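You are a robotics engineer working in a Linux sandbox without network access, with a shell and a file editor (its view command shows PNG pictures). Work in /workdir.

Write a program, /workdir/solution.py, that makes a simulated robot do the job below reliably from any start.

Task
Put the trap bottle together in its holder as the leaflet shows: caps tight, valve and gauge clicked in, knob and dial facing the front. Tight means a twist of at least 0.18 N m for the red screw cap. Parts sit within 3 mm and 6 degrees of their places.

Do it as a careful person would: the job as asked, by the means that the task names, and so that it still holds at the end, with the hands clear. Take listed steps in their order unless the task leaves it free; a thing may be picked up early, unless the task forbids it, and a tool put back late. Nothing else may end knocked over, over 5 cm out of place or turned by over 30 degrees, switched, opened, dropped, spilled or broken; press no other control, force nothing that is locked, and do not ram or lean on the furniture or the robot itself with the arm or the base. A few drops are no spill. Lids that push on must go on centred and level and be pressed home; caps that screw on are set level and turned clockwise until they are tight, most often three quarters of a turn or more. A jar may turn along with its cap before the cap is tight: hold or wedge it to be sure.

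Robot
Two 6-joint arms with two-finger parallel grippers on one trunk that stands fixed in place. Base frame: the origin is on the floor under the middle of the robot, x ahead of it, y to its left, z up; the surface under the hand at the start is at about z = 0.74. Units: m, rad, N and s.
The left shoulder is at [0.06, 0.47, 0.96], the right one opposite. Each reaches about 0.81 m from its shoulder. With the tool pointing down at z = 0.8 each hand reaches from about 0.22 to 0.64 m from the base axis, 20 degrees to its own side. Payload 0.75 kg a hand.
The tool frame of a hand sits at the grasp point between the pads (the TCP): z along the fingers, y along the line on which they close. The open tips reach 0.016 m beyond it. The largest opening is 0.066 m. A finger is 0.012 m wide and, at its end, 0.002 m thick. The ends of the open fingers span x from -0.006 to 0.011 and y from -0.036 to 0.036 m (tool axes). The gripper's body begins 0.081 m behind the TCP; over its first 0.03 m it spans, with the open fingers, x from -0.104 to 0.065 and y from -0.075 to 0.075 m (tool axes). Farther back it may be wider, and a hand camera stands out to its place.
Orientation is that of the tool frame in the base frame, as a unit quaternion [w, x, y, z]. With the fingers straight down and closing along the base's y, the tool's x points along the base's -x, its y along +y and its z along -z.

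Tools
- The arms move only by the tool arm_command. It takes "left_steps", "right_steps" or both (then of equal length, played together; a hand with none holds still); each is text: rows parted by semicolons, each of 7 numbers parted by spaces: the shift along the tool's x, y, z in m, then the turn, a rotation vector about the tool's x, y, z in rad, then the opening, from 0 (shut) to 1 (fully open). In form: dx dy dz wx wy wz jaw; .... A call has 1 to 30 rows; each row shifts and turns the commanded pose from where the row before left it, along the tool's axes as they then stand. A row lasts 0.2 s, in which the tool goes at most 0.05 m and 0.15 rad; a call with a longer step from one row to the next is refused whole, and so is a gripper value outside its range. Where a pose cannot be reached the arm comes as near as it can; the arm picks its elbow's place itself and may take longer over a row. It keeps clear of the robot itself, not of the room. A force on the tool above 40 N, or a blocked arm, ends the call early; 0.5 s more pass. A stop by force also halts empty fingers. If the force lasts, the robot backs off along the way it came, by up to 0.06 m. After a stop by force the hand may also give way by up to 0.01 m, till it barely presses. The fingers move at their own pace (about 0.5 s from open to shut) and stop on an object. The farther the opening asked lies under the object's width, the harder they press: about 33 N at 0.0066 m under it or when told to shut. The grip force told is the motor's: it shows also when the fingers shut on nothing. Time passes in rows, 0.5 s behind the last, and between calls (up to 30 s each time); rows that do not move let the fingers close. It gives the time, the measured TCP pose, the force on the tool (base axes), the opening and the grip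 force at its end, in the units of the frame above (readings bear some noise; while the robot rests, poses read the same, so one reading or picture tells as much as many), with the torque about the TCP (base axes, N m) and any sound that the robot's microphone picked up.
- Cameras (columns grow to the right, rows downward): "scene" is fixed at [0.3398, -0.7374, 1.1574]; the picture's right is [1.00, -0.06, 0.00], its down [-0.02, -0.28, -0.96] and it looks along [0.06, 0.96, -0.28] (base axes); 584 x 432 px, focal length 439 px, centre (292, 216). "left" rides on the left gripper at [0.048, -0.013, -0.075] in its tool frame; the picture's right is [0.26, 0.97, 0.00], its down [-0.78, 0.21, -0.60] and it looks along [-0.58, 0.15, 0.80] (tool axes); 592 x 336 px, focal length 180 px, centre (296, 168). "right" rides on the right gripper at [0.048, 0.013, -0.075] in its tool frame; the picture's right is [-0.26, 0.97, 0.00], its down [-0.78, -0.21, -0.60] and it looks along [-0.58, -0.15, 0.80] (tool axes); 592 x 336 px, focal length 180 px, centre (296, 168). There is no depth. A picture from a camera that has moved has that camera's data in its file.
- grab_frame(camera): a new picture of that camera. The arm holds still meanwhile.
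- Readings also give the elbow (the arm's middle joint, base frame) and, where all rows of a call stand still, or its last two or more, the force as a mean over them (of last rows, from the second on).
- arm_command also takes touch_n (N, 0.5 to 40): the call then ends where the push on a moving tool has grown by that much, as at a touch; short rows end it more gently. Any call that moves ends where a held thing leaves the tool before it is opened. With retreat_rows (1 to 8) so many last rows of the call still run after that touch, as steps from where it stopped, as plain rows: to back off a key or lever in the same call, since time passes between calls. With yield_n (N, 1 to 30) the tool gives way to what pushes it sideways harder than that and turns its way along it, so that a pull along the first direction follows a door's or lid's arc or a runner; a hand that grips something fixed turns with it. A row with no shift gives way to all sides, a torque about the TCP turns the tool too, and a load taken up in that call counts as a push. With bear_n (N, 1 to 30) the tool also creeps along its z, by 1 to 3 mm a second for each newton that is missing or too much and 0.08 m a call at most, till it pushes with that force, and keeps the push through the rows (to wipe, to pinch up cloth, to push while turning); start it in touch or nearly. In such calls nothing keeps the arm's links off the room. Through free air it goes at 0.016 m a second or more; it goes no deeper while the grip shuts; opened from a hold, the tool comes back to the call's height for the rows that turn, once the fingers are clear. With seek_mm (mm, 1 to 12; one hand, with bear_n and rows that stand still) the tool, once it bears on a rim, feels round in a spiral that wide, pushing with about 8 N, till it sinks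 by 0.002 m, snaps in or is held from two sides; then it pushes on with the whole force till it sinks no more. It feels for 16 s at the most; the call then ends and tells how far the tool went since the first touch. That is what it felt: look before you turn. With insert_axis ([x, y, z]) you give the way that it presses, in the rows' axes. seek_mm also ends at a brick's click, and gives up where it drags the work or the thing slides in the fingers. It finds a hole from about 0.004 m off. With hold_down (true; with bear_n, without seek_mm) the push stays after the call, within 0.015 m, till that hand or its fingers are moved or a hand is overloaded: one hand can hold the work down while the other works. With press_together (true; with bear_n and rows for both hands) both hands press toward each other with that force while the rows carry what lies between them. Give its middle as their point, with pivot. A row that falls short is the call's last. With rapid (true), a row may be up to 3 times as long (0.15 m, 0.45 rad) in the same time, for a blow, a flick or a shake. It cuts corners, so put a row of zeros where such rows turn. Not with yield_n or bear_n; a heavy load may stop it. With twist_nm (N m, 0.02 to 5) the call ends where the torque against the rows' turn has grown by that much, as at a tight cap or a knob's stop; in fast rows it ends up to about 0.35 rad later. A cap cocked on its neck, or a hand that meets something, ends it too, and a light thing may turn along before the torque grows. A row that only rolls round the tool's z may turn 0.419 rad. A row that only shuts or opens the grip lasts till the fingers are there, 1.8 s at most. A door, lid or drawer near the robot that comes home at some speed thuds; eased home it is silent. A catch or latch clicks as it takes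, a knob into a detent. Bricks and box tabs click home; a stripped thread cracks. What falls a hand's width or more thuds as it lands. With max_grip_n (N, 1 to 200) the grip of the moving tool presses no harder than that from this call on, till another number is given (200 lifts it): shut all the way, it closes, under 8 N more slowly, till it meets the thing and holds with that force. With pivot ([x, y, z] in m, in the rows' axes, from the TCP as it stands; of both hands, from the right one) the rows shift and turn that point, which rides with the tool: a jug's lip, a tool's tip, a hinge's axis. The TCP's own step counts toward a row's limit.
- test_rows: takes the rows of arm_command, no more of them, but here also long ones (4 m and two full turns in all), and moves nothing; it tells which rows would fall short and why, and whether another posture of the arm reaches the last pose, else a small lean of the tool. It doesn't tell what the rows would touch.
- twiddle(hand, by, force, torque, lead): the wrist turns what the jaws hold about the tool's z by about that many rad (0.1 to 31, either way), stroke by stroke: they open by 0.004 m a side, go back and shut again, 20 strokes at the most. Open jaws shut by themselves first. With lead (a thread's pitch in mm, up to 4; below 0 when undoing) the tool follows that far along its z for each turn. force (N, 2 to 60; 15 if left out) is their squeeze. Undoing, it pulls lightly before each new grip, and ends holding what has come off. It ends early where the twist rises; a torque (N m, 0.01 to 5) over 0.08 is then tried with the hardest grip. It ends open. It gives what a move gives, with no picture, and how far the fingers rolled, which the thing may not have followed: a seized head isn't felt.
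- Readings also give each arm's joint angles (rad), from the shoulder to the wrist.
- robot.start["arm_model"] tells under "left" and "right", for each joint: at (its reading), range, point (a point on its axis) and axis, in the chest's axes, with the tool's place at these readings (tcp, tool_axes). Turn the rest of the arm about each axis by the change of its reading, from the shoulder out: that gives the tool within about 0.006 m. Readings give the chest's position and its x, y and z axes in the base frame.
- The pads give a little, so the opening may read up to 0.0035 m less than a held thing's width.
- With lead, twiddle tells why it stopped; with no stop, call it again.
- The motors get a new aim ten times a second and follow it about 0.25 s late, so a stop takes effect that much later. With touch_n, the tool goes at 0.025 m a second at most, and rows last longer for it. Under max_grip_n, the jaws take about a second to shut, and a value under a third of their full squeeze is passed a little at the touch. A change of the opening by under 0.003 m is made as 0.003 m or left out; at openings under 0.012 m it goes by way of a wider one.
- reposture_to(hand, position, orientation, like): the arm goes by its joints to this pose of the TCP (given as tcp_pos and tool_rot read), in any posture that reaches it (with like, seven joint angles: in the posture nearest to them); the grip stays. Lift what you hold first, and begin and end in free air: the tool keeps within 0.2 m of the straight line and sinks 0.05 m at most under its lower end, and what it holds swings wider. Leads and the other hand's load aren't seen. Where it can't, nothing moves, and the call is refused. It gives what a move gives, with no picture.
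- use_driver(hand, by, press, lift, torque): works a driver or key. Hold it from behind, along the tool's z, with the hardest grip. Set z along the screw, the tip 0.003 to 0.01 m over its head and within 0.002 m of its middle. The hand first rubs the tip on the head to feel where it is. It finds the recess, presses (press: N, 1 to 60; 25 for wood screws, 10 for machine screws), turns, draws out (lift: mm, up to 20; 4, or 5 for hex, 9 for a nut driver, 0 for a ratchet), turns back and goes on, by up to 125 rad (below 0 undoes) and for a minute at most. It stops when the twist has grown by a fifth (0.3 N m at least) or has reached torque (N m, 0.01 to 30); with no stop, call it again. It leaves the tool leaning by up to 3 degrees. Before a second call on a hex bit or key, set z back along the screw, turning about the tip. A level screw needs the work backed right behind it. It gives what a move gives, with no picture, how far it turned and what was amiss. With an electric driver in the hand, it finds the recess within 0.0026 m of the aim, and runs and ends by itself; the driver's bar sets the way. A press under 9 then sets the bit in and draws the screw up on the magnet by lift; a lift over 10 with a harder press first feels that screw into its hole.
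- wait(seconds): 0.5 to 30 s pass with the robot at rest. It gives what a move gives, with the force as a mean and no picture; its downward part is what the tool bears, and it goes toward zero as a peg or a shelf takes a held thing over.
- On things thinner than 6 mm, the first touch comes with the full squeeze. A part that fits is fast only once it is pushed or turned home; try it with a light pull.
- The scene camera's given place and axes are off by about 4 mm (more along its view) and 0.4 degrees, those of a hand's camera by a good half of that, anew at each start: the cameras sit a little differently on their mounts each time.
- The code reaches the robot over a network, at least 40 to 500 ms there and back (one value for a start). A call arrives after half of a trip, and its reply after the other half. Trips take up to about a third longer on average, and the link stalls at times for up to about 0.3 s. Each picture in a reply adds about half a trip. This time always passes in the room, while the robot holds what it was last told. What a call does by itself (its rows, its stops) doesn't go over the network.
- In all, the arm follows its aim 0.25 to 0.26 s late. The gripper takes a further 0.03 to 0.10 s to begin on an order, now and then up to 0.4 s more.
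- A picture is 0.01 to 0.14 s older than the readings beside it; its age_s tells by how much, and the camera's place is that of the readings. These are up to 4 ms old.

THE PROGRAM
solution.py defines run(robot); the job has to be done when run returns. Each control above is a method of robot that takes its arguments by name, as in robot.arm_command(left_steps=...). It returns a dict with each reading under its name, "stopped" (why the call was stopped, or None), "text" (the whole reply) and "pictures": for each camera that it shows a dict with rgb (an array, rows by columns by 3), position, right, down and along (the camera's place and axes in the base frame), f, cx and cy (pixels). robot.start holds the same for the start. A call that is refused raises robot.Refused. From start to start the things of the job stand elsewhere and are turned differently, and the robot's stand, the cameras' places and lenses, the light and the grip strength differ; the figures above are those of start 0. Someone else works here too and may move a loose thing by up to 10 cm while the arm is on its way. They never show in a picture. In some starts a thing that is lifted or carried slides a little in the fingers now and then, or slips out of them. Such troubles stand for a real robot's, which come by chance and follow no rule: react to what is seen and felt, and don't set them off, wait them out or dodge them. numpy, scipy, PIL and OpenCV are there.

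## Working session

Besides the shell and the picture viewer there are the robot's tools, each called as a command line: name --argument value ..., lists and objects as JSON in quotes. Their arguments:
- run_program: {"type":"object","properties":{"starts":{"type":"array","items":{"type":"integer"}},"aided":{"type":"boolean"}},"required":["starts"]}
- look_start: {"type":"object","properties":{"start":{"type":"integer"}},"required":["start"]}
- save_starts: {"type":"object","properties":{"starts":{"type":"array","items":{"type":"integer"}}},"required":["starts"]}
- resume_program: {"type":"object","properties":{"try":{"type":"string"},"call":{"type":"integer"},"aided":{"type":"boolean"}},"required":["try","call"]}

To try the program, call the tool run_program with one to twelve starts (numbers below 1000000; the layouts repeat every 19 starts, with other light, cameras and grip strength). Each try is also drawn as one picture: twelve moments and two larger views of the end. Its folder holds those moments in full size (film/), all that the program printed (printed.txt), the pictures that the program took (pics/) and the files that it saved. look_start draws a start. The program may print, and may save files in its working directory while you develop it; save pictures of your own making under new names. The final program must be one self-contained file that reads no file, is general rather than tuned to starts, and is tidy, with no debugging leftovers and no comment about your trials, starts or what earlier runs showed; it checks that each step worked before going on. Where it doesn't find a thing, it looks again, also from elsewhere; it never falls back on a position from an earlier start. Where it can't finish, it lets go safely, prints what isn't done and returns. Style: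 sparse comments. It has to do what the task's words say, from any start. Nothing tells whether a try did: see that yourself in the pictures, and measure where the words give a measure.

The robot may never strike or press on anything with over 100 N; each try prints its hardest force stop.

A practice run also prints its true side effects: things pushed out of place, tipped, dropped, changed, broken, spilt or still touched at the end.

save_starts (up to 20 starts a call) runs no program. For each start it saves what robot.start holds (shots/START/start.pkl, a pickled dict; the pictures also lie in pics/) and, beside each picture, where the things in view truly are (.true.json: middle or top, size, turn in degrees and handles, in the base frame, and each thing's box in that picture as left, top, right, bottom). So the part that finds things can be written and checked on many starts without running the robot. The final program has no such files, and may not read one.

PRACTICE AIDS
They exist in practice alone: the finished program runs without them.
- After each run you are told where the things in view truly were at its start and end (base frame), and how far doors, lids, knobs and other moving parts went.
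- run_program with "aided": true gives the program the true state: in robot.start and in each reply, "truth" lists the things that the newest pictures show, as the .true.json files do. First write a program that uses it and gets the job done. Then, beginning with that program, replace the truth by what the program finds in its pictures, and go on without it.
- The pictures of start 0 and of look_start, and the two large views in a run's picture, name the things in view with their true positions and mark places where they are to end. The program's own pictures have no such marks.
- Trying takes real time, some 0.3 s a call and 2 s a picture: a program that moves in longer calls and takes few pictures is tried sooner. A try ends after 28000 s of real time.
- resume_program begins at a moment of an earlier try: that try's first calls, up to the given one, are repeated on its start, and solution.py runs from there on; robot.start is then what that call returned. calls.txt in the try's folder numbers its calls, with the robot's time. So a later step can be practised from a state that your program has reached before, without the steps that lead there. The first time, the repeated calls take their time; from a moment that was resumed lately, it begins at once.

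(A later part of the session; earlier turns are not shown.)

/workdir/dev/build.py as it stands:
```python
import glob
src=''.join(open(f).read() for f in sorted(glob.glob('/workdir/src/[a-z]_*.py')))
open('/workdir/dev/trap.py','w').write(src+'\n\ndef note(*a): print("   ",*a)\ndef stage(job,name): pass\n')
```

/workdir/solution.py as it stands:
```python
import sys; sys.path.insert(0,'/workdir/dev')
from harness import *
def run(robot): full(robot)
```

```bash
cd /workdir; python dev/build.py; python dev/final.py /workdir/solution.py; wc -l solution.py src/*.py; cat src/b_arm.py
```

```text
unused in match_blue {'things'}
unused in places {'score'}
unused in edges {'eye'}
long lines [] 1754 lines
  1753 solution.py
   118 src/a_kin.py
   160 src/b_arm.py
   231 src/c_shapes.py
   361 src/d_sight.py
   216 src/e_plan.py
   686 src/f_job.py
  3525 total


# ---------------------------------------------------------------- arm control

OPENING = 0.066
PLAY = np.array([4.0, 14.5, 9.5, 3.5, 3.5, 4.5]) * 1e-3
STIFFNESS = np.array([75.0, 260.0, 230.0, 64.0, 100.0, 22.0])
SAG = np.array([0.0, -24.0, -8.0, 0.0, -3.0, 0.0]) * 1e-3
# Uncertainty of an arm's mounting, its joint zeros and its camera's mounting.
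ARM_SIGMA = np.r_[[0.004] * 3, 0.005, 0.005, 1e-4, [0.008] * 3, 0.03, 0.05, 0.05, [0.002] * 3, [0.004] * 3]


def quaternion_pose(position, wxyz):
    M = shift(*position)
    M[:3, :3] = Rotation.from_quat(np.roll(wxyz, -1)).as_matrix()
    return M


def camera_pose(picture):
    u, _, v = np.linalg.svd(np.stack([picture[k] for k in ("right", "down", "along")], 1))
    M = shift(*picture["position"])
    M[:3, :3] = u @ v
    return M


class Arm:
    """Moves the true fingertips: joint readings are corrected by the calibration, aims by friction and sag."""

    def __init__(self, robot, hand):
        self.robot, self.hand = robot, hand
        model = robot.start["arm_model"][hand]
        self.shoulder = shift(model["point"][1][0], model["point"][1][1], round(robot.start["chest position"][2], 2))
        tool = shift(*np.add(model["tcp"], robot.start["chest position"]))
        tool[:3, :3] = Rotation.from_matrix(np.transpose(model["tool_axes"])).as_matrix()
        self.mount = inv(tool) @ camera_pose(robot.start["pictures"][hand])
        self.errors = np.zeros(18)
        self.read(robot.start)
        self.jaw = OPENING
        self.sag = SAG.copy()
        self.aim = self.q + SAG

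    def read(self, reply):
        h, s = self.hand, SIDE[self.hand]
        q = np.array(reply[h + "_joint angles"])[[0, 1, 3, 4, 5, 6]] * [s, 1, 1, s, 1, s]
        seen = inv(self.shoulder) @ quaternion_pose(reply[h + "_tcp_pos"], reply[h + "_tool_rot"])
        now = forward(q)
        miss = np.r_[seen[:3, 3] - now[:3, 3], untwist(seen @ inv(now))[3:]]
        weight = np.array([6.0, 6.0, 6.0, 1.0, 1.0, 1.0])
        J = jacobian(q) * weight[:, None]
        self.q = q + np.linalg.solve(J.T @ J + np.eye(6), J.T @ (miss * weight))
        self.gap = reply[h + "_finger_gap"]
        self.force = np.array(reply.get(h + "_mean force", reply[h + "_contact_force"]))
        self.torque = np.array(reply[h + "_ft_torque"])
        self.reply = reply

    def tool_at(self, q, errors=None):
        e = self.errors if errors is None else errors
        return self.shoulder @ twist(e[:6]) @ forward(q + e[6:12])

    def eye(self, errors=None):
        """The camera in the tool's frame."""
        return twist((self.errors if errors is None else errors)[12:]) @ self.mount

    @property
    def pose(self):
        return self.tool_at(self.q)

    def solve(self, poses):
        q, reach = inverse(inv(self.shoulder @ twist(self.errors[:6])) @ poses)
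        return q - self.errors[6:12], reach

    def margin(self, poses):
        """Positive where poses are within reach and joint limits; 1 where they are comfortable."""
        q, reach = self.solve(poses)
        limits = np.minimum(q - Q_LOW, Q_HIGH - q).min(-1)
        return np.minimum(np.minimum((reach - 0.012) / 0.025, limits / 0.25), 1)

    def send(self, aims, **options):
        jaw = " %.4f" % (self.jaw / OPENING)
        chain = [self.aim]
        for aim in aims:
            v = untwist(inv(forward(chain[-1])) @ forward(aim))
            chain += list(np.linspace(chain[-1], aim, int(max(norm(v[:3]) / 0.045, norm(v[3:]) / 0.135)) + 2)[1:])
        for k in range(0, len(chain) - 1, 30):
            poses = forward(np.array(chain[k:k + 31]))
            rows = ";".join(" ".join("%.6f" % v for v in untwist(M)) + jaw for M in inv(poses[:-1]) @ poses[1:])
            try:
                self.read(self.robot.arm_command(**{self.hand + "_steps": rows}, **options))
            except self.robot.Refused as refusal:
                raise Failed("a move of the %s arm was refused: %s" % (self.hand, refusal))
            self.aim = self.q + self.sag if self.reply["stopped"] else chain[k:k + 31][-1]
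            if self.reply["stopped"]:
                if "twist_nm" in options:
                    break
                raise Failed("the %s arm was stopped: %s" % (self.hand, self.reply["stopped"]))
        return self.reply["stopped"]

    def track(self, path, speed=0.12, free=True, **options):
        """Follows a path of joint angles; returns why it was stopped, if it was."""
        path = np.vstack([self.q, path])
        poses = forward(path)
        steps = np.array([untwist(M) for M in inv(poses[:-1]) @ poses[1:]])
        cost = np.max([norm(steps[:, :3], axis=1) / (0.2 * speed), norm(steps[:, 3:], axis=1) / min(0.125, speed),
                       np.abs(np.diff(path, axis=0)).max(1) / 0.2], 0)
        clock = np.r_[0, np.cumsum(cost + 1e-6)]
        ticks = np.linspace(0, clock[-1], int(np.ceil(clock[-1])) + 1)
        q = np.stack([np.interp(ticks, clock, joint) for joint in path.T], 1)
        way = np.sign(np.diff(q, axis=0)) * (np.ptp(path, axis=0) > 0.0007)
        aims = q[1:] + self.sag + PLAY * way
        if np.abs(aims[0] - self.aim).max() > 0.02 and clock[-1] > 1:
            aims = np.vstack([q[0] + self.sag + PLAY * way[0], aims])
        if self.send(aims, **options):
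            return self.reply["stopped"]
        if free:
            lag = self.aim - self.q
            moved = np.abs(q[-1] - q[max(-3, -len(q))]) > 0.003
            self.sag += 0.5 * moved * (lag - PLAY * way[-1] - self.sag)
            self.sag = np.clip(self.sag, lag - 1.2 * PLAY, lag + 1.2 * PLAY)
        return None

    def follow(self, poses, speed=0.12, free=True, **options):
        q, reach = self.solve(np.asarray(poses))
        if reach.min() < 0.002 or np.abs(np.diff(np.vstack([self.q, q]), axis=0)).max() > 1.0:
            raise Failed("the %s arm cannot follow its path" % self.hand)
        return self.track(q, speed, free, **options)

    def line(self, goal, speed=0.1, free=True, **options):
        start = self.pose
        v = untwist(inv(start) @ goal)
        n = int(norm(v[:3]) / 0.005 + norm(v[3:]) / 0.1) + 1
        return self.follow([start @ twist(v * k / n) for k in range(1, n + 1)], speed, free, **options)

    def settle(self, goal, tolerance=0.0008, point=None, slack_z=2.0, tries=8):
        """Nudges the arm till a point that rides with the tool is in place; returns how far off it is left."""
        point = np.zeros(3) if point is None else point
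        for k in range(tries + 1):
            now = self.pose
            miss = (apply(goal, point) - apply(now, point)) / [1, 1, slack_z]
            off = max(norm(miss), 0.06 * norm(untwist(inv(now) @ goal)[3:]))
            if off < tolerance or k == tries:
                return off
            self.follow([goal])

    def press(self, goal, force, point, rows=3):
        """Holds the line of a goal pose while a point that rides with the tool pushes straight down."""
        q = self.solve(raised(goal, (apply(self.pose, point) - apply(goal, point))[2]))[0]
        J = jacobian(q)
        way = np.linalg.lstsq(J, -np.r_[UP, 0, 0, 0], rcond=None)[0]
        load = J.T @ np.r_[-UP, np.cross(goal[:3, :3] @ point, -UP)] * force
        aim = q + self.sag + PLAY * np.clip(way, -1, 1) * np.clip(force / 4, -1, 1) + load / STIFFNESS
        return self.send(np.linspace(self.aim, aim, rows + 1)[1:])

    def grip(self, opening, **options):
        self.jaw = float(np.clip(opening, 0, OPENING))
        self.send(self.aim[None], **options)

    def bear(self, weight, point):
        """Makes up for the sag under a weight at a point in the room."""
        torques = jacobian(self.q).T @ np.r_[UP, np.cross(point - self.pose[:3, 3], UP)] * weight
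        self.sag = self.sag + torques / STIFFNESS
```

```bash
cd /workdir; cat src/f_job.py
```

```text
# ---------------------------------------------------------------- the job

ANY_WAY, SPARE_LEANS = np.arange(0, 360, 15), (45, 55, 70, 90, 110, 125, 135)
HALF_TURN, FULL_TURN, ROLLS = np.arange(0, PI, 0.06), np.arange(0, 2 * PI, 0.13), rad(np.arange(-30, 31, 2))
IN_HOLE = np.array([0.0005, 0.0005, 0.0003, 0.012, 0.012, 0.05])
IN_HAND = np.array([0.003, 0.0005, 0.003, 0.03, 0.09, 0.03])
ON_SEAT = np.array([0.001, 0.001, 0.004, 0.03, 0.03, 0.05])
FALLEN = np.array([0.005, 0.005, 0.003, 0.1, 0.1, 0.1])
ANCHOR = np.array([0.001, 0.001, 0.0007, 0.001, 0.001, 0.005])
AROUND = standing(*combinations(np.arange(-6, 7) * 0.0025, np.arange(-6, 7) * 0.0025, np.arange(-3, 4) * 0.1), 0)
NUDGES = [(0, 0, 0), (0, 0, 0), (0.0012, 0, 0.04), (-0.0012, 0, -0.04), (0, 0.0012, 0.08), (0, -0.0012, -0.08)]
THREAD_DEPTH, THREAD_PITCH, FIRM_TWIST = 0.009, 0.0035, 0.3
# Poses of the left hand (x, y, z, heading, lean, roll); the right hand mirrors them.
PARKED = (0.33, 0.55, 1.04, 0, 10, 0)
SURVEY = [(0.3, 0.38, 0.99, -30, 40, 0), (0.42, 0.2, 0.98, -40, 5, 0), (0.32, 0.01, 0.98, 30, 45, -150),
          (0.47, 0.24, 0.99, 30, 35, 150), (0.4, 0.08, 0.98, -50, 15, 0), (0.28, -0.03, 0.97, -10, 40, 0),
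          (0.47, 0.02, 0.98, -90, 40, -150), (0.4, 0.05, 1.0, -70, 50, -150), (0.57, 0.22, 0.99, -100, 50, 150)]
# How a thing is searched for: the ways it can rest, the heights of its level edges, the yaws to scan,
# the further yaws to tell apart, and the least likeness that counts as found.
Looks = collections.namedtuple("Looks", "rests heights yaws flips least")


def mirrored(arm, x, y, z, heading, lean, roll):
    s = -SIDE[arm.hand]
    return hand_pose([x, s * y, z], rad(s * heading), rad(lean), rad(s * roll))


def grips(height, depth, width, opening, headings, leans, liked):
    """Tool poses in the frame of an upright part."""
    return [Grip(hand_pose([0, 0, height], rad(heading), rad(lean)) @ shift(z=-depth), width, opening,
                 abs(lean - liked) / 50, False) for heading in headings for lean in leans]


def spare(at, depth, width, headings=ANY_WAY, leans=SPARE_LEANS, dislike=0.0):
    """Grips with the very tips, for a part that has fallen over."""
    return [Grip(at @ hand_pose([0, 0, 0], *rad(angles)) @ shift(z=-depth), width, width + 0.013,
                 dislike + angles[1] / 200, True) for angles in itertools.product(headings, leans, (0, 180))]


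class Part(Thing):
    """A thing to be fitted. Over its seat, it meets the socket at `mouth` and stays at `rest` till pushed or turned."""

    weight, spacing, spins, spare_grips, guide, rolls = 0.0, 0.07, ANY_WAY, [], None, SAME[None]
    clicks = screws = clicked = done = False

    def __init__(self, name, body, looks, socket, seat, store=None, place=None, **facts):
        super().__init__(name, body, looks, store, place)
        self.socket, self.seat, self.store, self.place = socket, seat, store, place
        self.hover, self.grip = facts["mouth"] + 0.007, facts["grips"][0]
        self.__dict__.update(facts)

    @property
    def width(self):
        return self.grip.width

    @property
    def opening(self):
        return self.grip.opening

    @property
    def origin(self):
        return self.local[:3, 3]

    @property
    def tip(self):
        """The lowest point on its axis, in the tool's frame."""
        return apply(self.local, UP * self.body.skin[:, 2].min())

    @property
    def height(self):
        """How far it stands over its seat."""
        return (self.local - self.seat)[2, 3]

    @property
    def lowest(self):
        return apply(self.pose, self.body.skin)[:, 2].min()

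    @property
    def play(self):
        """Its freedom in the fingers."""
        return IN_HAND * ([1, 1, 1, 4, 1.5, 4] if self.grip.spare else [1, 1, 1, 0.6, 0.4, 0.6] if self.weight else 1)

    @property
    def well_held(self):
        return norm((self.grip.pose - inv(self.local))[:3, 3]) < 0.006

    def clear_of(self, parent):
        """How high it has to be lifted to come free."""
        return HEADROOM + (0 if parent is None else self.hover if parent is self.socket else self.mouth)

    def slid(self, turns=True):
        """Poses in the fingers that it may have slid, swung or rolled to."""
        s, across, swing = combinations(np.arange(-0.009, 0.028, 0.0015), [-0.003, 0, 0.003], ROLLS if turns else 0)
        x, _, z = -self.local[:3, 2]
        slid = turn(1, swing) @ shift(s * x + across * z, 0, s * z - across * x) @ self.local
        return np.concatenate([slid, self.local @ self.rolls]) if turns else slid

    def askew(self):
        """Poses in which it may be stuck on its seat or in its store."""
        seat, tilts = self.seat if self.parent is self.socket else self.place, rad(np.arange(-21, 22, 3))
        height, x, y = combinations(np.arange(-0.002, min(self.hover, 0.06), 0.002), tilts, tilts)
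        return seat @ turn(0, x) @ turn(1, y) @ shift(z=height) @ turn(2, yaw_of(inv(seat) @ self.local))


def make_things():
    """The holder, the two stores, and the parts in the leaflet's order."""
    holder = Thing("holder", HOLDER)
    stand = Thing("stand", STAND, Looks([SAME], [0.005, STAND_TOP], HALF_TURN, [0, PI], 0.27))
    block = Thing("block", BLOCK, Looks([SAME], [BLOCK_TOP], HALF_TURN, [0, PI], 0.25))
    bottle = Part("bottle", BOTTLE, Looks([SAME], [0.001], [0], FULL_TURN, 0.11), holder, shift(z=FLOOR),
                  grips=grips(0.1145, 0, 0.027, 0.046, [-90, 90], [0, 12, 24, 33, 41, 48], 15),
                  mouth=0.029, rest=0.0, spins=[0], weight=4.4, spacing=0)
    tubes, caps = [], []
    for name, body, side, y, tilts, least in (("long tube", LONG_TUBE, "left", -1, [87], 0.48),
                                              ("short tube", SHORT_TUBE, "right", 1, [99, 78], 0.3)):
        length = -body.skin[:, 2].min()
        looks = Looks([body.resting(turn(1, rad(tilt))) for tilt in tilts], [0.0105], HALF_TURN, [0, PI], least)
        by_stem = [g for z in np.arange(0.022, length, 0.04) for g in spare(shift(z=-z), 0.0105, 0.0075, dislike=1)]
        tubes.append(Part(name, body, looks, bottle, shift(0, y * NECK_Y, NECK_TOP),
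                          stand, shift(0, y * 0.026, STAND_TOP),
                          grips=grips(0.026, 0, 0.0105, 0.03, ANY_WAY, [25, 35, 45], 35),
                          spare_grips=spare(shift(z=0.022), 0.0095, 0.0105) + by_stem, mouth=length, rest=0.0045))
        looks = Looks([SAME, CAP.resting(turn(0, PI)), CAP.resting(FORWARD)], [0.018], HALF_TURN[::4], [0, PI], 0.3)
        caps.append(Part(side + " cap", CAP, looks, bottle, raised(tubes[-1].seat, -0.012),
                         grips=grips(0.0135, 0.007, 0.0326, 0.048, ANY_WAY, [20, 30, 38], 30),
                         spare_grips=spare(shift(z=0.0095), 0.009, 0.0326, leans=(10, *SPARE_LEANS, 145, 165)),
                         mouth=0.036, hover=0.059, rest=THREAD_DEPTH, screws=True, guide=tubes[-1]))
    looks = Looks([VALVE.resting(FORWARD @ turn(2, rad(roll))) for roll in (83, -83)], [0.012], FULL_TURN, [0], 0.27)
    by_stem = spare(shift(z=-0.01), 0.009, 0.018, leans=(45, 65, 90), dislike=1)
    valve = Part("valve", VALVE, looks, bottle, shift(z=MIDDLE_TOP), block, shift(0, -0.035, BLOCK_TOP),
                 grips=grips(0.041, 0.004, 0.023, 0.038, ANY_WAY, [25, 35, 45], 35),
                 spare_grips=spare(shift(z=0.04), 0.009, 0.023) + by_stem,
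                 mouth=0.017, rest=0.0113, spins=[0], clicks=True, rolls=turn(2, ROLLS))
    looks = Looks([GAUGE.resting(turn(1, s * PI / 2), [0, 0, 0.033]) for s in (-1, 1)], [0.0206], [0], FULL_TURN, 0.24)
    dial = shift(z=0.033)
    gauge = Part("gauge", GAUGE, looks, valve, shift(z=VALVE_TOP), block, shift(0, 0.03, BLOCK_TOP),
                 grips=grips(0.032, 0.002, 0.021, 0.04, [-90, 90], [20, 30, 40, 50, 60], 45),
                 spare_grips=[g for a in range(-50, 51, 25)
                              for g in spare(dial @ turn(0, rad(a)), 0.008, 0.0475, (0, 180), dislike=abs(a) / 50)],
                 mouth=0.011, rest=0.001, spins=[0], clicks=True, rolls=dial @ turn(0, ROLLS) @ inv(dial))
    return [holder, stand, block, bottle, *tubes, *caps, valve, gauge]


class Job:
    def __init__(self, robot):
        self.robot = robot
        self.arms = [Arm(robot, hand) for hand in SIDE]
        things = make_things()
        self.holder, self.stores, self.parts = things[0], things[1:3], things[3:]
        self.bottle, self.caps, self.gauge = self.parts[0], self.parts[3:5], self.parts[6]
        self.space = Space(self.arms, things)

    # ------------------------------------------------------------ looking

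    def look(self, arm):
        return View(arm, self.robot.grab_frame(camera=arm.hand)["pictures"][arm.hand], self.arms)

    def park(self, arm):
        pose = mirrored(arm, *PARKED)
        if norm((arm.pose - pose)[:3, 3]) > 0.04:
            self.space.travel(arm, pose)

    def tour(self, near=None, offset=SAME):
        """Pictures of the bench from above; given a point, only the six that show it best."""
        stops = [(arm, offset @ mirrored(arm, *pose)) for arm in self.arms for pose in SURVEY]
        if near is not None:
            rays = np.array([apply(inv(pose @ arm.eye()), near) for arm, pose in stops])
            off_centre = norm(rays[:, :2] / [1.5, 0.85], axis=1) / np.maximum(rays[:, 2], 0.01)
            cost = norm(rays, axis=1) + 0.5 * ramp(off_centre, 0.5, 1.1)
            stops = [stops[k] for k in sorted(cost.argsort()[:6])]
        views = []
        for arm, pose in stops:
            self.park(self.space.other(arm))
            gap = self.space.clearance(arm, arm.solve(pose)[0], OPENING, self.space.obstacles(arm))
            if arm.margin(pose) > -0.2 and gap > 0.015:
                self.space.travel(arm, pose)
                views.append(self.look(arm))
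        return views

    def close_ups(self, thing):
        """Three pictures of a thing from near by and from different sides."""
        points, views = apply(thing.pose, thing.body.skin[::len(thing.body.skin) // 40]), []
        for arm in sorted(self.arms * 3, key=lambda a: norm(a.shoulder[:3, 3] - points.mean(0))):
            self.park(self.space.other(arm))
            across = [view.eye for view in views]
            pose = self.space.vantage(arm, points, [0.15, 0.19, 0.24, 0.3], rad(60), across, ignore=[thing])
            if pose is not None:
                self.space.travel(arm, pose)
                views.append(self.look(arm))
            if len(views) == 3:
                break
        return views

    def find_holder(self, views):
        holder = self.holder
        for x, y, _ in peaks(views, "blue", 0.02, 0.06, 3):
            holder.local = standing(x, y, PI)
            fit(views, [holder], {holder: flat(0.05, 1e-4)}, [32, 20, 12], self.arms, match_blue)
            fit(views, [holder], {holder: flat(0.05, 0.3)}, [12, 10, 8, 6, 4, 2, 1, 0, 0], self.arms)
            note("holder", "like %.2f" % likeness(views, [holder], [holder]))
            if likeness(views, [holder], [holder]) > 0.2:
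                return True
            holder.local = None
            for arm in self.arms:
                arm.errors = np.zeros(len(ARM_SIGMA))
            for view in views:
                view.slip = SAME
                view.update()
        return False

    def survey(self):
        """Finds all things and, by the same pictures, the errors of both arms."""
        views = self.tour()
        if not self.find_holder(views):
            views += self.tour(offset=ELSEWHERE)
            if not self.find_holder(views):
                raise Failed("the holder is nowhere to be seen")
        loose = [*self.stores, *self.caps, self.bottle]
        for thing in loose:
            if self.find(views, thing, [SAME]) < thing.looks.least:
                thing.local, thing.lost = None, True
        known = self.space.known()
        fit(views, known, {t: IN_HOLE if t.parent else flat(0.02, 0.1) for t in known}, [4, 2, 1, 0, 0], self.arms)
        self.space.room, self.space.middle = room_around(self.holder.pose), self.holder.pose[:2, 3]
        for thing in loose:
            if thing.lost:
                self.search(thing)
        if self.caps[0].pose[1, 3] < self.caps[1].pose[1, 3]:
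            self.caps[0].local, self.caps[1].local = self.caps[1].local, self.caps[0].local

    def find(self, views, thing, rests, seats=()):
        """Puts a thing where the pictures show it best, on the bench or on a seat; returns its likeness there."""
        _, heights, yaws, flips, least = thing.looks
        thing.parent = thing.local = None
        known, family, found = self.space.known(), self.space.family(thing), [(0, None, None)]

        def rating(near):
            return likeness(near, family, known + family) * (gauge_signs(near, thing) if thing is self.gauge else 1)

        for rest in rests:
            thing.local = SAME
            free = (M for M in places(views, family, rest, heights, yaws)
                    if all(apart(thing.body, M @ rest, t.body, t.pose) > -0.004
                           and (t.body is not thing.body or norm((M - t.pose)[:2, 3]) > 0.02) for t in known))
            for M in itertools.islice(free, 3):
                thing.local = M @ rest
                near, options = best_views(views, thing, 7), []
                for flip in flips:
                    thing.local = M @ turn(2, flip) @ rest
                    if rest is not SAME:
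                        poses = M @ turn(2, flip) @ AROUND @ rest
                        thing.local = poses[rate(near, thing, poses).argmax()]
                    options.append((rating(near), thing.local))
                thing.local = max(options, key=lambda option: option[0])[1]
                freedom = flat(0.005, 0.1) if rest is SAME else FALLEN
                fit(near, family, {thing: freedom}, [3, 1.5, 0], others=known + family)
                found.append((rating(near), None, thing.local))
                if found[-1][0] > 1.6 * least:
                    break
        for thing.parent, thing.local in seats:
            score = hunt(best_views(views, thing, 5), thing, known + family, thing.askew(), 2 * ON_SEAT)
            found.append((score, thing.parent, thing.local))
        note("find", thing.name, [round(float(f[0]), 2) for f in found[1:]])
        score, thing.parent, thing.local = max(found, key=lambda f: f[0])
        return score

    def search(self, thing):
        """Finds a thing that is not where it was: round that place, all over the bench, then from elsewhere."""
        near = [] if thing.local is None else [dict(near=thing.pose[:3, 3])]
        seats = [(thing.socket, thing.seat), (thing.store, thing.place)] if thing in self.parts else []
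        seats = [seat for seat in seats if seat[0] in self.space.known()]
        room, views, rests, least = self.space.room, [], thing.looks.rests, thing.looks.least
        tall = UNEXPLORED if thing.body.radius > 0.06 and rests[0] is SAME else LITTERED
< truncated lines 276-377 >
            move = self.way_out(part)
        if move is None:
            raise Failed("no way to bring the %s to its place" % part.name)
        return move

    def way_out(self, part):
        """A move that gets a held part out of the hand: to where it rests well, else onto the bench as it is held."""
        as_held = [part.body.resting(turn(axis, rad(tilt)) @ shift(*-part.pose[:3, 3]) @ part.pose)
                   for axis in (0, 1) for tilt in (-30, 0, 30)]
        return (self.space.choose(part, [], self.spots(part))
                or self.space.choose(part, [], self.space.spots(part, as_held, 8)))

    def reach(self, arm, part, grip):
        """Brings the open fingers round a part."""
        self.park(self.space.other(arm))
        arm.grip(part.opening)
        self.space.travel(arm, part.pose @ grip @ BACK_OFF)
        self.confirm(arm, part)
        arm.line(part.pose @ grip @ shift(z=-0.04))
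        self.confirm(arm, part)
        arm.settle(part.pose @ grip @ shift(z=-0.036), 0.0015)
        arm.line(part.pose @ grip, 0.04)
        arm.settle(part.pose @ grip, 0.001, tries=4)

    def close(self, arm, part, force=200):
        arm.grip(0, max_grip_n=force)
        if abs(arm.gap - part.width) > 0.004:
            part.lost = True
            raise Failed("the fingers did not close on the %s" % part.name)

    def take(self, move, part):
        arm, part.grip = move.arm, move.grip
        self.reach(arm, part, part.grip.pose)
        self.close(arm, part)
        if part.store and part.parent is part.store:
            part.place = part.place @ turn(2, yaw_of(inv(part.place) @ part.local))
        part.attach(arm)
        part.local = shift(y=-(part.local @ part.grip.pose)[1, 3]) @ part.local
        return arm

    def fetch(self, part):
        lift, on_bench = part.clear_of(part.parent), part.parent is None
        arm = self.take(self.decide(part), part)
        start = part.pose
        arm.bear(part.weight, part.pose[:3, 3])
        arm.line(raised(arm.pose, lift), 0.05)
        if self.inspect(arm, part):
            self.inspect(arm, part)
        if part.weight and on_bench and not part.well_held:
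            self.set_down(arm, part, start)

    def set_down(self, arm, part, goal):
        arm.line(raised(goal, -0.003 - 0.0006 * part.weight) @ inv(part.local), 0.03, free=False)
        self.release(arm, part, None)
        settled = turn(2, yaw_of(part.pose @ inv(goal))) @ goal
        part.local = shift(*(part.pose - settled)[:2, 3]) @ settled

    def release(self, arm, part, parent):
        arm.bear(-part.weight, part.pose[:3, 3])
        arm.press(arm.pose, 0, part.tip, 2)
        part.attach(parent)
        arm.grip(part.opening)
        arm.line(arm.pose @ shift(z=-0.055), 0.06)

    def deliver(self, part, move):
        arm, grip = move.arm, move.grip.pose
        goal = raised(move.pose, -THREAD_DEPTH * (part.screws and move.parent is not None))
        over = raised(goal, part.clear_of(move.parent))
        self.park(self.space.other(arm))
        if part.weight:
            path = self.space.upright_way(arm, part, grip, part.pose, over)
            if path is None:
                raise Failed("no way to carry the %s" % part.name)
            arm.track(path[1:], 0.05)
        else:
            self.space.travel(arm, over @ grip, 0.15)
        if self.inspect(arm, part):
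            return
        if move.parent:
            self.insert(arm, part, move.parent, inv(move.parent.pose) @ goal)
        else:
            self.set_down(arm, part, goal)

    def insert(self, arm, part, socket, seat):
        def tool(height, nudge=SAME):
            aside = SAME
            if part.guide:
                head = apply(part.guide.pose, 0.04 * UP) - apply(socket.pose @ part.guide.seat, 0.04 * UP)
                aside = shift(*head[:2] * ramp(height, rest + 0.005, part.mouth))
            return raised(aside @ socket.pose @ seat @ nudge, height) @ inv(part.local)

        def miss():
            return apply(tool(0), part.tip) - apply(arm.pose, part.tip)

        rest = part.rest if socket is part.socket else 0
        eyes = self.watch(arm, part, socket.pose @ seat, [tool(part.hover), tool(0), tool(0) @ shift(z=-0.055)])
        levels = [h for h in (part.mouth - 0.012, rest + 0.004) if rest + 0.003 < h < part.mouth - 0.011]
        for x, y, yaw in NUDGES:
            nudge = standing(x, y, yaw if part.weight else 0, 0)
            for _ in range(3):
                arm.line(tool(part.hover), 0.05)
                arm.settle(tool(part.hover), 0.0012, part.tip, tries=3)
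                before = miss()
                self.measure(part, socket, eyes)
                if norm(miss() - before) < 0.002:
                    break
            arm.line(tool(part.mouth + 0.003, nudge), 0.03)
            off = arm.settle(tool(part.mouth + 0.003, nudge), 0.0005, part.tip, 3)  # dev value
            for level in levels + [rest - 0.002]:
                arm.line(tool(level, nudge), 0.03, free=False)
                lag = -miss()[2] - max(level, rest)
                if part.weight and lag > 0.0025:
                    arm.line(tool(level - min(lag, 0.006), nudge), 0.03, free=False)
                note("lower", part.name, "settled %.1f" % (off * 1e3), "to %.1f" % (level * 1e3), -miss() * 1e3, arm.force)
                if -miss()[2] > max(level, rest) + 0.0045:
                    break
                if level == rest + 0.004:
                    off = arm.settle(tool(level), 0.0008, part.origin, 4, 3)  # dev value
            else:
                if socket is part.store:
                    self.release(arm, part, socket)
                    part.local = part.place = seat
                    return self.measure(part, socket, eyes)
                if self.finish(arm, part, tool(0), eyes):
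                    return
        raise Failed("the %s does not go in" % part.name)

    def finish(self, arm, part, pose, eyes):
        """Presses a push fit home, lets the part go and looks how it sits; False if it only stands on the rim."""
        pushed = part.rest > 0 and not part.screws
        well_held = part.well_held
        if pushed and not self.push_home(arm, part, pose, (6, 11, 16, 20, 24, 28, 32)[:7 if well_held else 2]):
            return False
        self.release(arm, part, part.socket)
        part.local = raised(part.seat, 0.001 if pushed else part.rest) @ turn(2, yaw_of(inv(part.seat) @ part.local))
        if self.measure(part, part.socket, eyes) < 0.5 * min(part.looks.least, 0.25) and not part.clicked:
            part.lost = True
            raise Failed("the %s is not to be seen on its seat" % part.name)
        home = part.clicked if part.clicks else part.height < 0.0022 and (well_held or not pushed)
        part.done = home and not part.screws
        if part is self.bottle and part.done:
            part.local = standing(*part.local[:2, 3], yaw_of(part.local), FLOOR)
        return True

    def push_home(self, arm, part, pose, forces):
        start = apply(arm.pose, part.origin)
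        for force in forces:
            arm.press(pose, force, part.origin)
            sunk, height = (start - apply(arm.pose, part.origin))[2], apply(arm.pose - pose, part.origin)[2]
            part.clicked |= "snap" in arm.reply["text"]
            note("press", force, "sunk %.1f" % (sunk * 1e3), (apply(arm.pose, part.origin) - apply(pose, part.origin)) * 1e3, arm.force)
            if height < -0.008 or (part.clicked if part.clicks else sunk > 0.0035 and force > 12):
                break
            if force > 6 and height > part.mouth - 0.004:
                return False
        return True

    def seated(self, part):
        """Whether a part sits in its socket so that it only has to be pressed or screwed home."""
        if part.parent is not part.socket or lean_of(part.local) > rad(8) or part.height > part.rest + 0.005:
            return False
        turned = abs(yaw_of(inv(self.goals(part)[0][1]) @ part.pose))
        return len(part.spins) > 1 or turned < rad(15 if part.clicks else 5)

    def press_again(self, part):
        goal = min((pose for _, pose in self.goals(part)), key=lambda M: abs(yaw_of(inv(M) @ part.pose)))
        move = self.space.choose(part, part.grips, [(part.socket, goal)])
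        if move is None:
            raise Failed("no way to press the %s home" % part.name)
        arm = self.take(move, part)
        pose = goal @ inv(part.local)
        self.finish(arm, part, pose, self.watch(arm, part, goal, [pose, pose @ shift(z=-0.055)]))

    def stroke_plan(self, cap):
        """The arm and the row of grips, turning clockwise, with which a cap is best screwed down."""
        seat, obstacles, options = cap.socket.pose @ cap.seat, self.space.bodies(cap), []
        for arm, lean, first, span in itertools.product(self.arms, (20, 30, 38), range(0, 360, 10), (90, 60)):
            row = hand_pose([0, 0, 0.0135], rad(np.arange(first, first - span - 1, -5)), rad(lean)) @ shift(z=-0.007)
            margin = min(arm.margin(seat @ row).min(), arm.margin(raised(seat, 0.01) @ row[[0, -1]] @ BACK_OFF).min())
            if margin > 0.1:
                options.append(((1 - margin) ** 2 + abs(lean - 30) / 50 + 60 / span, arm, row))
        for _, arm, row in sorted(options, key=lambda option: option[0]):
            if all(self.space.clearance(arm, q, cap.opening, obstacles) > 0.005 for q in arm.solve(seat @ row[::3])[0]):
                return arm, row
        raise Failed("no way to turn the %s" % cap.name)

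    def stroke(self, arm, cap, row, depth, feel):
        """Turns a gripped cap through a row of grips; returns its height then and how often it resisted firmly."""
        seat, firm = cap.socket.pose @ cap.seat, 0
        sink = np.arange(len(row)) * rad(5) * THREAD_PITCH / (2 * PI)
        poses = shift(z=np.maximum(depth - sink, 0) - 0.001) @ seat @ row
        for piece in np.array_split(poses[1:], len(row) // 3 if feel else 1):
            arm.follow(piece, 0.125, free=False, twist_nm=0.3)
            firm += arm.torque[2] > FIRM_TWIST
            note("twist", "depth %.1f" % (depth * 1e3), arm.force, arm.torque * 100, "gap %.1f" % (arm.gap * 1e3))
            if firm == 2 or arm.reply["stopped"]:
                break
        turned = norm(untwist(inv(arm.pose) @ seat @ row[0])[3:])
        return max(depth - turned * THREAD_PITCH / (2 * PI), 0), firm

    def tighten(self, cap):
        arm, row = self.stroke_plan(cap)
        cap.local = raised(cap.seat, np.clip(cap.height, 0, THREAD_DEPTH))
        self.reach(arm, cap, row[0])
        depth, firm, late = np.clip(cap.height, 0, THREAD_DEPTH), 0, 0
        for _ in range(24):
            late += depth < 0.0006
            self.close(arm, cap, 24 if late < 5 else 30)
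            depth, felt = self.stroke(arm, cap, row, depth, late > 0)
            firm += felt
            arm.grip(cap.opening, max_grip_n=200)
            if firm >= 2 or late == 7:
                break
            seat = raised(cap.socket.pose @ cap.seat, depth)
            here = norm(untwist(inv(arm.pose) @ seat @ row[0])[3:])
            arm.follow(seat @ row[min(int(here / rad(5)), len(row) - 1)::-1], 0.2)
            arm.settle(seat @ row[0], 0.0012, tries=3)
        arm.line(arm.pose @ shift(z=-0.055), 0.06)
        cap.local = raised(cap.seat, depth)
        self.measure(cap, cap.socket, [arm])
        cap.done = firm >= 2 and cap.height < 0.002

    def recover(self, part):
        """After a mishap: finds out whether the part is still held, and gets the hands clear of things."""
        if part.parent in self.arms:
            arm = part.parent
            arm.grip(0)
            if arm.gap > 0.6 * part.width:
                if self.space.gap([(part.body, part.pose)], self.space.bodies(part)) < 0.008:
                    arm.line(raised(arm.pose, 0.015), 0.05)
                return self.inspect(arm, part)
            note("DROPPED", part.name, part.pose[:3, 3] * 1e3)
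            arm.bear(-part.weight, part.pose[:3, 3])
            part.attach(None)
            part.lost = True
        for arm in self.arms:
            self.back_off(arm, max(arm.gap, part.opening))

    def back_off(self, arm, opening):
        """Opens a hand and, if it is close to something, draws it back as far as the arm allows."""
        arm.grip(opening, max_grip_n=200)
        if self.space.clearance(arm, arm.q, arm.gap, self.space.bodies()) < 0.025:
            with contextlib.suppress(Failed):
                for _ in range(3):
                    arm.line(arm.pose @ shift(z=-0.02), 0.06)

    def step(self, part):
        lost = [t for t in self.space.things if t.lost]
        if part.parent in self.arms:
            self.deliver(part, self.decide(part))
        elif lost:
            self.search(lost[0])
        elif not self.seated(part):
            self.fetch(part)
        else:
            (self.tighten if part.screws else self.press_again)(part)

    def install(self, part):
        troubles, shaken = [], False
        for _ in range(30):
            self.space.restless = 0.5 * max(len(troubles) - 1, 0)
            try:
                if shaken:
                    self.recover(part)
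                shaken = False
                self.step(part)
            except Failed as failure:
                note("TROUBLE", failure)
                troubles.append(str(failure))
                shaken = True
            stage(self, part.name)
            if part.done:
                return
            if len(troubles) == 10 or sum("nowhere" in trouble for trouble in troubles) == 2:
                break
        raise Failed(troubles[-1] if troubles else "the %s does not get home" % part.name)

    def leave(self):
        """Puts down what is still held and takes the hands away."""
        for part in self.parts:
            for _ in range(3):
                if part.parent in self.arms:
                    with contextlib.suppress(Failed):
                        self.recover(part)
                        move = self.way_out(part) if part.parent in self.arms else None
                        if move:
                            self.deliver(part, move)
        for arm in self.arms:
            with contextlib.suppress(Failed):
                if self.space.load(arm):
                    arm.line(raised(arm.pose, TABLE + 0.02 - arm.pose[2, 3]), 0.02, free=False, touch_n=4)
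            with contextlib.suppress(Failed):
                for part in self.space.family(arm):
                    part.attach(None)
                self.back_off(arm, arm.gap + 0.015)
                self.park(arm)


def run(robot):
    job = Job(robot)
    try:
        job.survey()
        for part in job.parts:
            job.install(part)
        print("The trap bottle is put together.")
    except Failed as failure:
        print("Not done: %s (%s)." % (", ".join(part.name for part in job.parts if not part.done), failure))
    finally:
        job.leave()
```

```bash
cd /workdir; sed -n 274,380p src/f_job.py
```

```text
        room, views, rests, least = self.space.room, [], thing.looks.rests, thing.looks.least
        tall = UNEXPLORED if thing.body.radius > 0.06 and rests[0] is SAME else LITTERED
        thing.parent = thing.local = None
        try:
            self.space.room = room + tall
            for arm in self.arms:
                arm.grip(OPENING)
            for how in near + [{}, dict(offset=ELSEWHERE)]:
                views += self.tour(**how)
                score = self.find(views, thing, rests, seats)
                if score > 0.55 * least and (score < 1.6 * least or lean_of(thing.pose) > 0.1 or thing.parent):
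                    views += self.close_ups(thing)
                    score = self.find(views, thing, rests, seats)
                if score > least:
                    thing.lost = False
                    return
                thing.parent = thing.local = None
        finally:
            self.space.room = room
        raise Failed("the %s is nowhere to be seen" % thing.name)

    def confirm(self, arm, part):
        """Checks by the hand's own camera that a part is still where it was seen, and refines its place."""
        root = part.lineage()[-2]
        view, family, known = self.look(arm), self.space.family(root), self.space.known()
        before = part.pose  # dev
        if root is self.holder:
            return self.locate(part, part.socket, [view])
        freedom = flat(0.003, 0.04) if lean_of(root.pose) < 0.01 else FALLEN * [0.6, 0.6, 0.2, 0.3, 0.3, 0.5]
        fit([view], family, {**{t: IN_HOLE for t in family}, root: freedom}, [6, 3, 1.5, 0], others=known)
        score = likeness([view], family, known)
        note("confirm", part.name, "like %.2f" % score, "own %.2f" % likeness([view], [part], known), "moved", untwist(inv(before) @ part.pose) * 1e3)
        if score < (1.25 if lean_of(root.pose) < 0.01 else 0.8) * root.looks.least * root.doubt:
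            root.doubt, root.lost = 0.8 * root.doubt, True
            raise Failed("the %s is not where it was" % root.name)

    def locate(self, part, socket, views):
        """Finds how a part lies in the fingers or on its seat, together with what takes it."""
        known, held, root = self.space.known(), part.parent in self.arms, socket.lineage()[-2]
        before = inv(socket.pose) @ part.pose  # dev
        score = hunt(views, part, known, part.slid() if held else part.askew(), part.play if held else 2 * ON_SEAT)  # dev value
        loose = {t: IN_HOLE for t in self.space.family(root)}
        loose[root] = flat(0.003, 0.04)
        if root is self.holder:
            loose[root], loose[self.bottle] = ANCHOR, flat(0.001, 0.03)
        loose[part] = part.play if held else ON_SEAT
        fit(views, list(loose), loose, [8, 4, 2, 1, 0], others=known)
        after = inv(socket.pose) @ part.pose  # dev
        note("locate", part.name, "like %.2f" % score, [np.round(agreement([v], part, known), 2).tolist() for v in views],
             "change", untwist(inv(before) @ after) * 1e3, "off", untwist(inv(part.seat if socket is part.socket else part.place) @ after) * 1e3)
        return likeness(views, [part], known)

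    def measure(self, part, socket, arms):
        return self.locate(part, socket, [self.look(arm) for arm in arms])

    def inspect(self, arm, part):
        """Looks whether a part has slid in the fingers, and if so lifts it by as much as it has sunk."""
        if arm.gap < 0.6 * part.width:
            raise Failed("the %s has left the fingers" % part.name)
        tip, lowest = part.tip, part.lowest
        # From the hand's own camera, a gauge held by its faces looks the same however it has swung.
        turns = part is not self.gauge or part.grip.spare
        freedom = part.play * [1, 1, 1, 1, 1 if turns else 0.05, 1]
        score = hunt([self.look(arm)], part, self.space.known(), part.slid(turns), freedom)  # dev value
        note("inspect", part.name, "like %.2f" % score, "gap %.1f" % (arm.gap * 1e3), (part.tip - tip) * 1e3)
        if lowest - part.lowest > 0.003:
            arm.line(raised(arm.pose, lowest - part.lowest), 0.05)
        return norm(part.tip - tip) > 0.003

    def watch(self, arm, part, seat, poses):
        """Brings the other hand to where it sees a part meet a seat, clear of the poses that this arm will take."""
        watcher = self.space.other(arm)
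        low = [s.skin[s.skin[:, 2] < part.body.skin[:, 2].min() + 0.03] for s in part.body.shapes]
        low = np.vstack([skin[np.linspace(0, len(skin) - 1, 17).astype(int)] for skin in low if len(skin)])
        points = np.vstack([apply(raised(seat, h), low * [1.15, 1.15, 1]) for h in (part.mouth, part.hover)])
        busy = [limb for M in poses for limb in self.space.limbs(arm, arm.solve(M)[0], part.opening)]
        across = [(poses[0] @ arm.eye())[:3, 3]]
        pose = self.space.vantage(watcher, points, [0.13, 0.16, 0.2, 0.25, 0.31], rad(30), across, busy)
        if pose is None:
            return [arm]
        if watcher.jaw < OPENING:
            watcher.grip(OPENING)
        self.space.travel(watcher, pose)
        return [arm, watcher]

    # ------------------------------------------------------------ handling

    def goals(self, part):
        """A knob or dial is aimed between the holder's front and its socket's, as the bottle has play in its notch."""
        seat = raised(part.socket.pose @ part.seat, THREAD_DEPTH * part.screws)
        if part.clicks:
            seat = seat @ turn(2, 0.7 * yaw_of(inv(seat) @ self.holder.pose))
        return [(part.socket, seat @ turn(2, rad(spin))) for spin in part.spins]

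    def spots(self, part):
        spots = self.space.spots(part, part.looks.rests, 50 if part.weight else 8)
        if part.store:
            spots += [(part.store, part.store.pose @ part.place @ turn(2, rad(spin))) for spin in ANY_WAY]
        return spots

    def decide(self, part):
        goals, every = self.goals(part), part.grips + part.spare_grips
        move = self.space.choose(part, part.grips, goals) or self.space.choose(part, every, goals, self.spots(part))
        if move is None and part.parent in self.arms:
            move = self.way_out(part)
        if move is None:
            raise Failed("no way to bring the %s to its place" % part.name)
```

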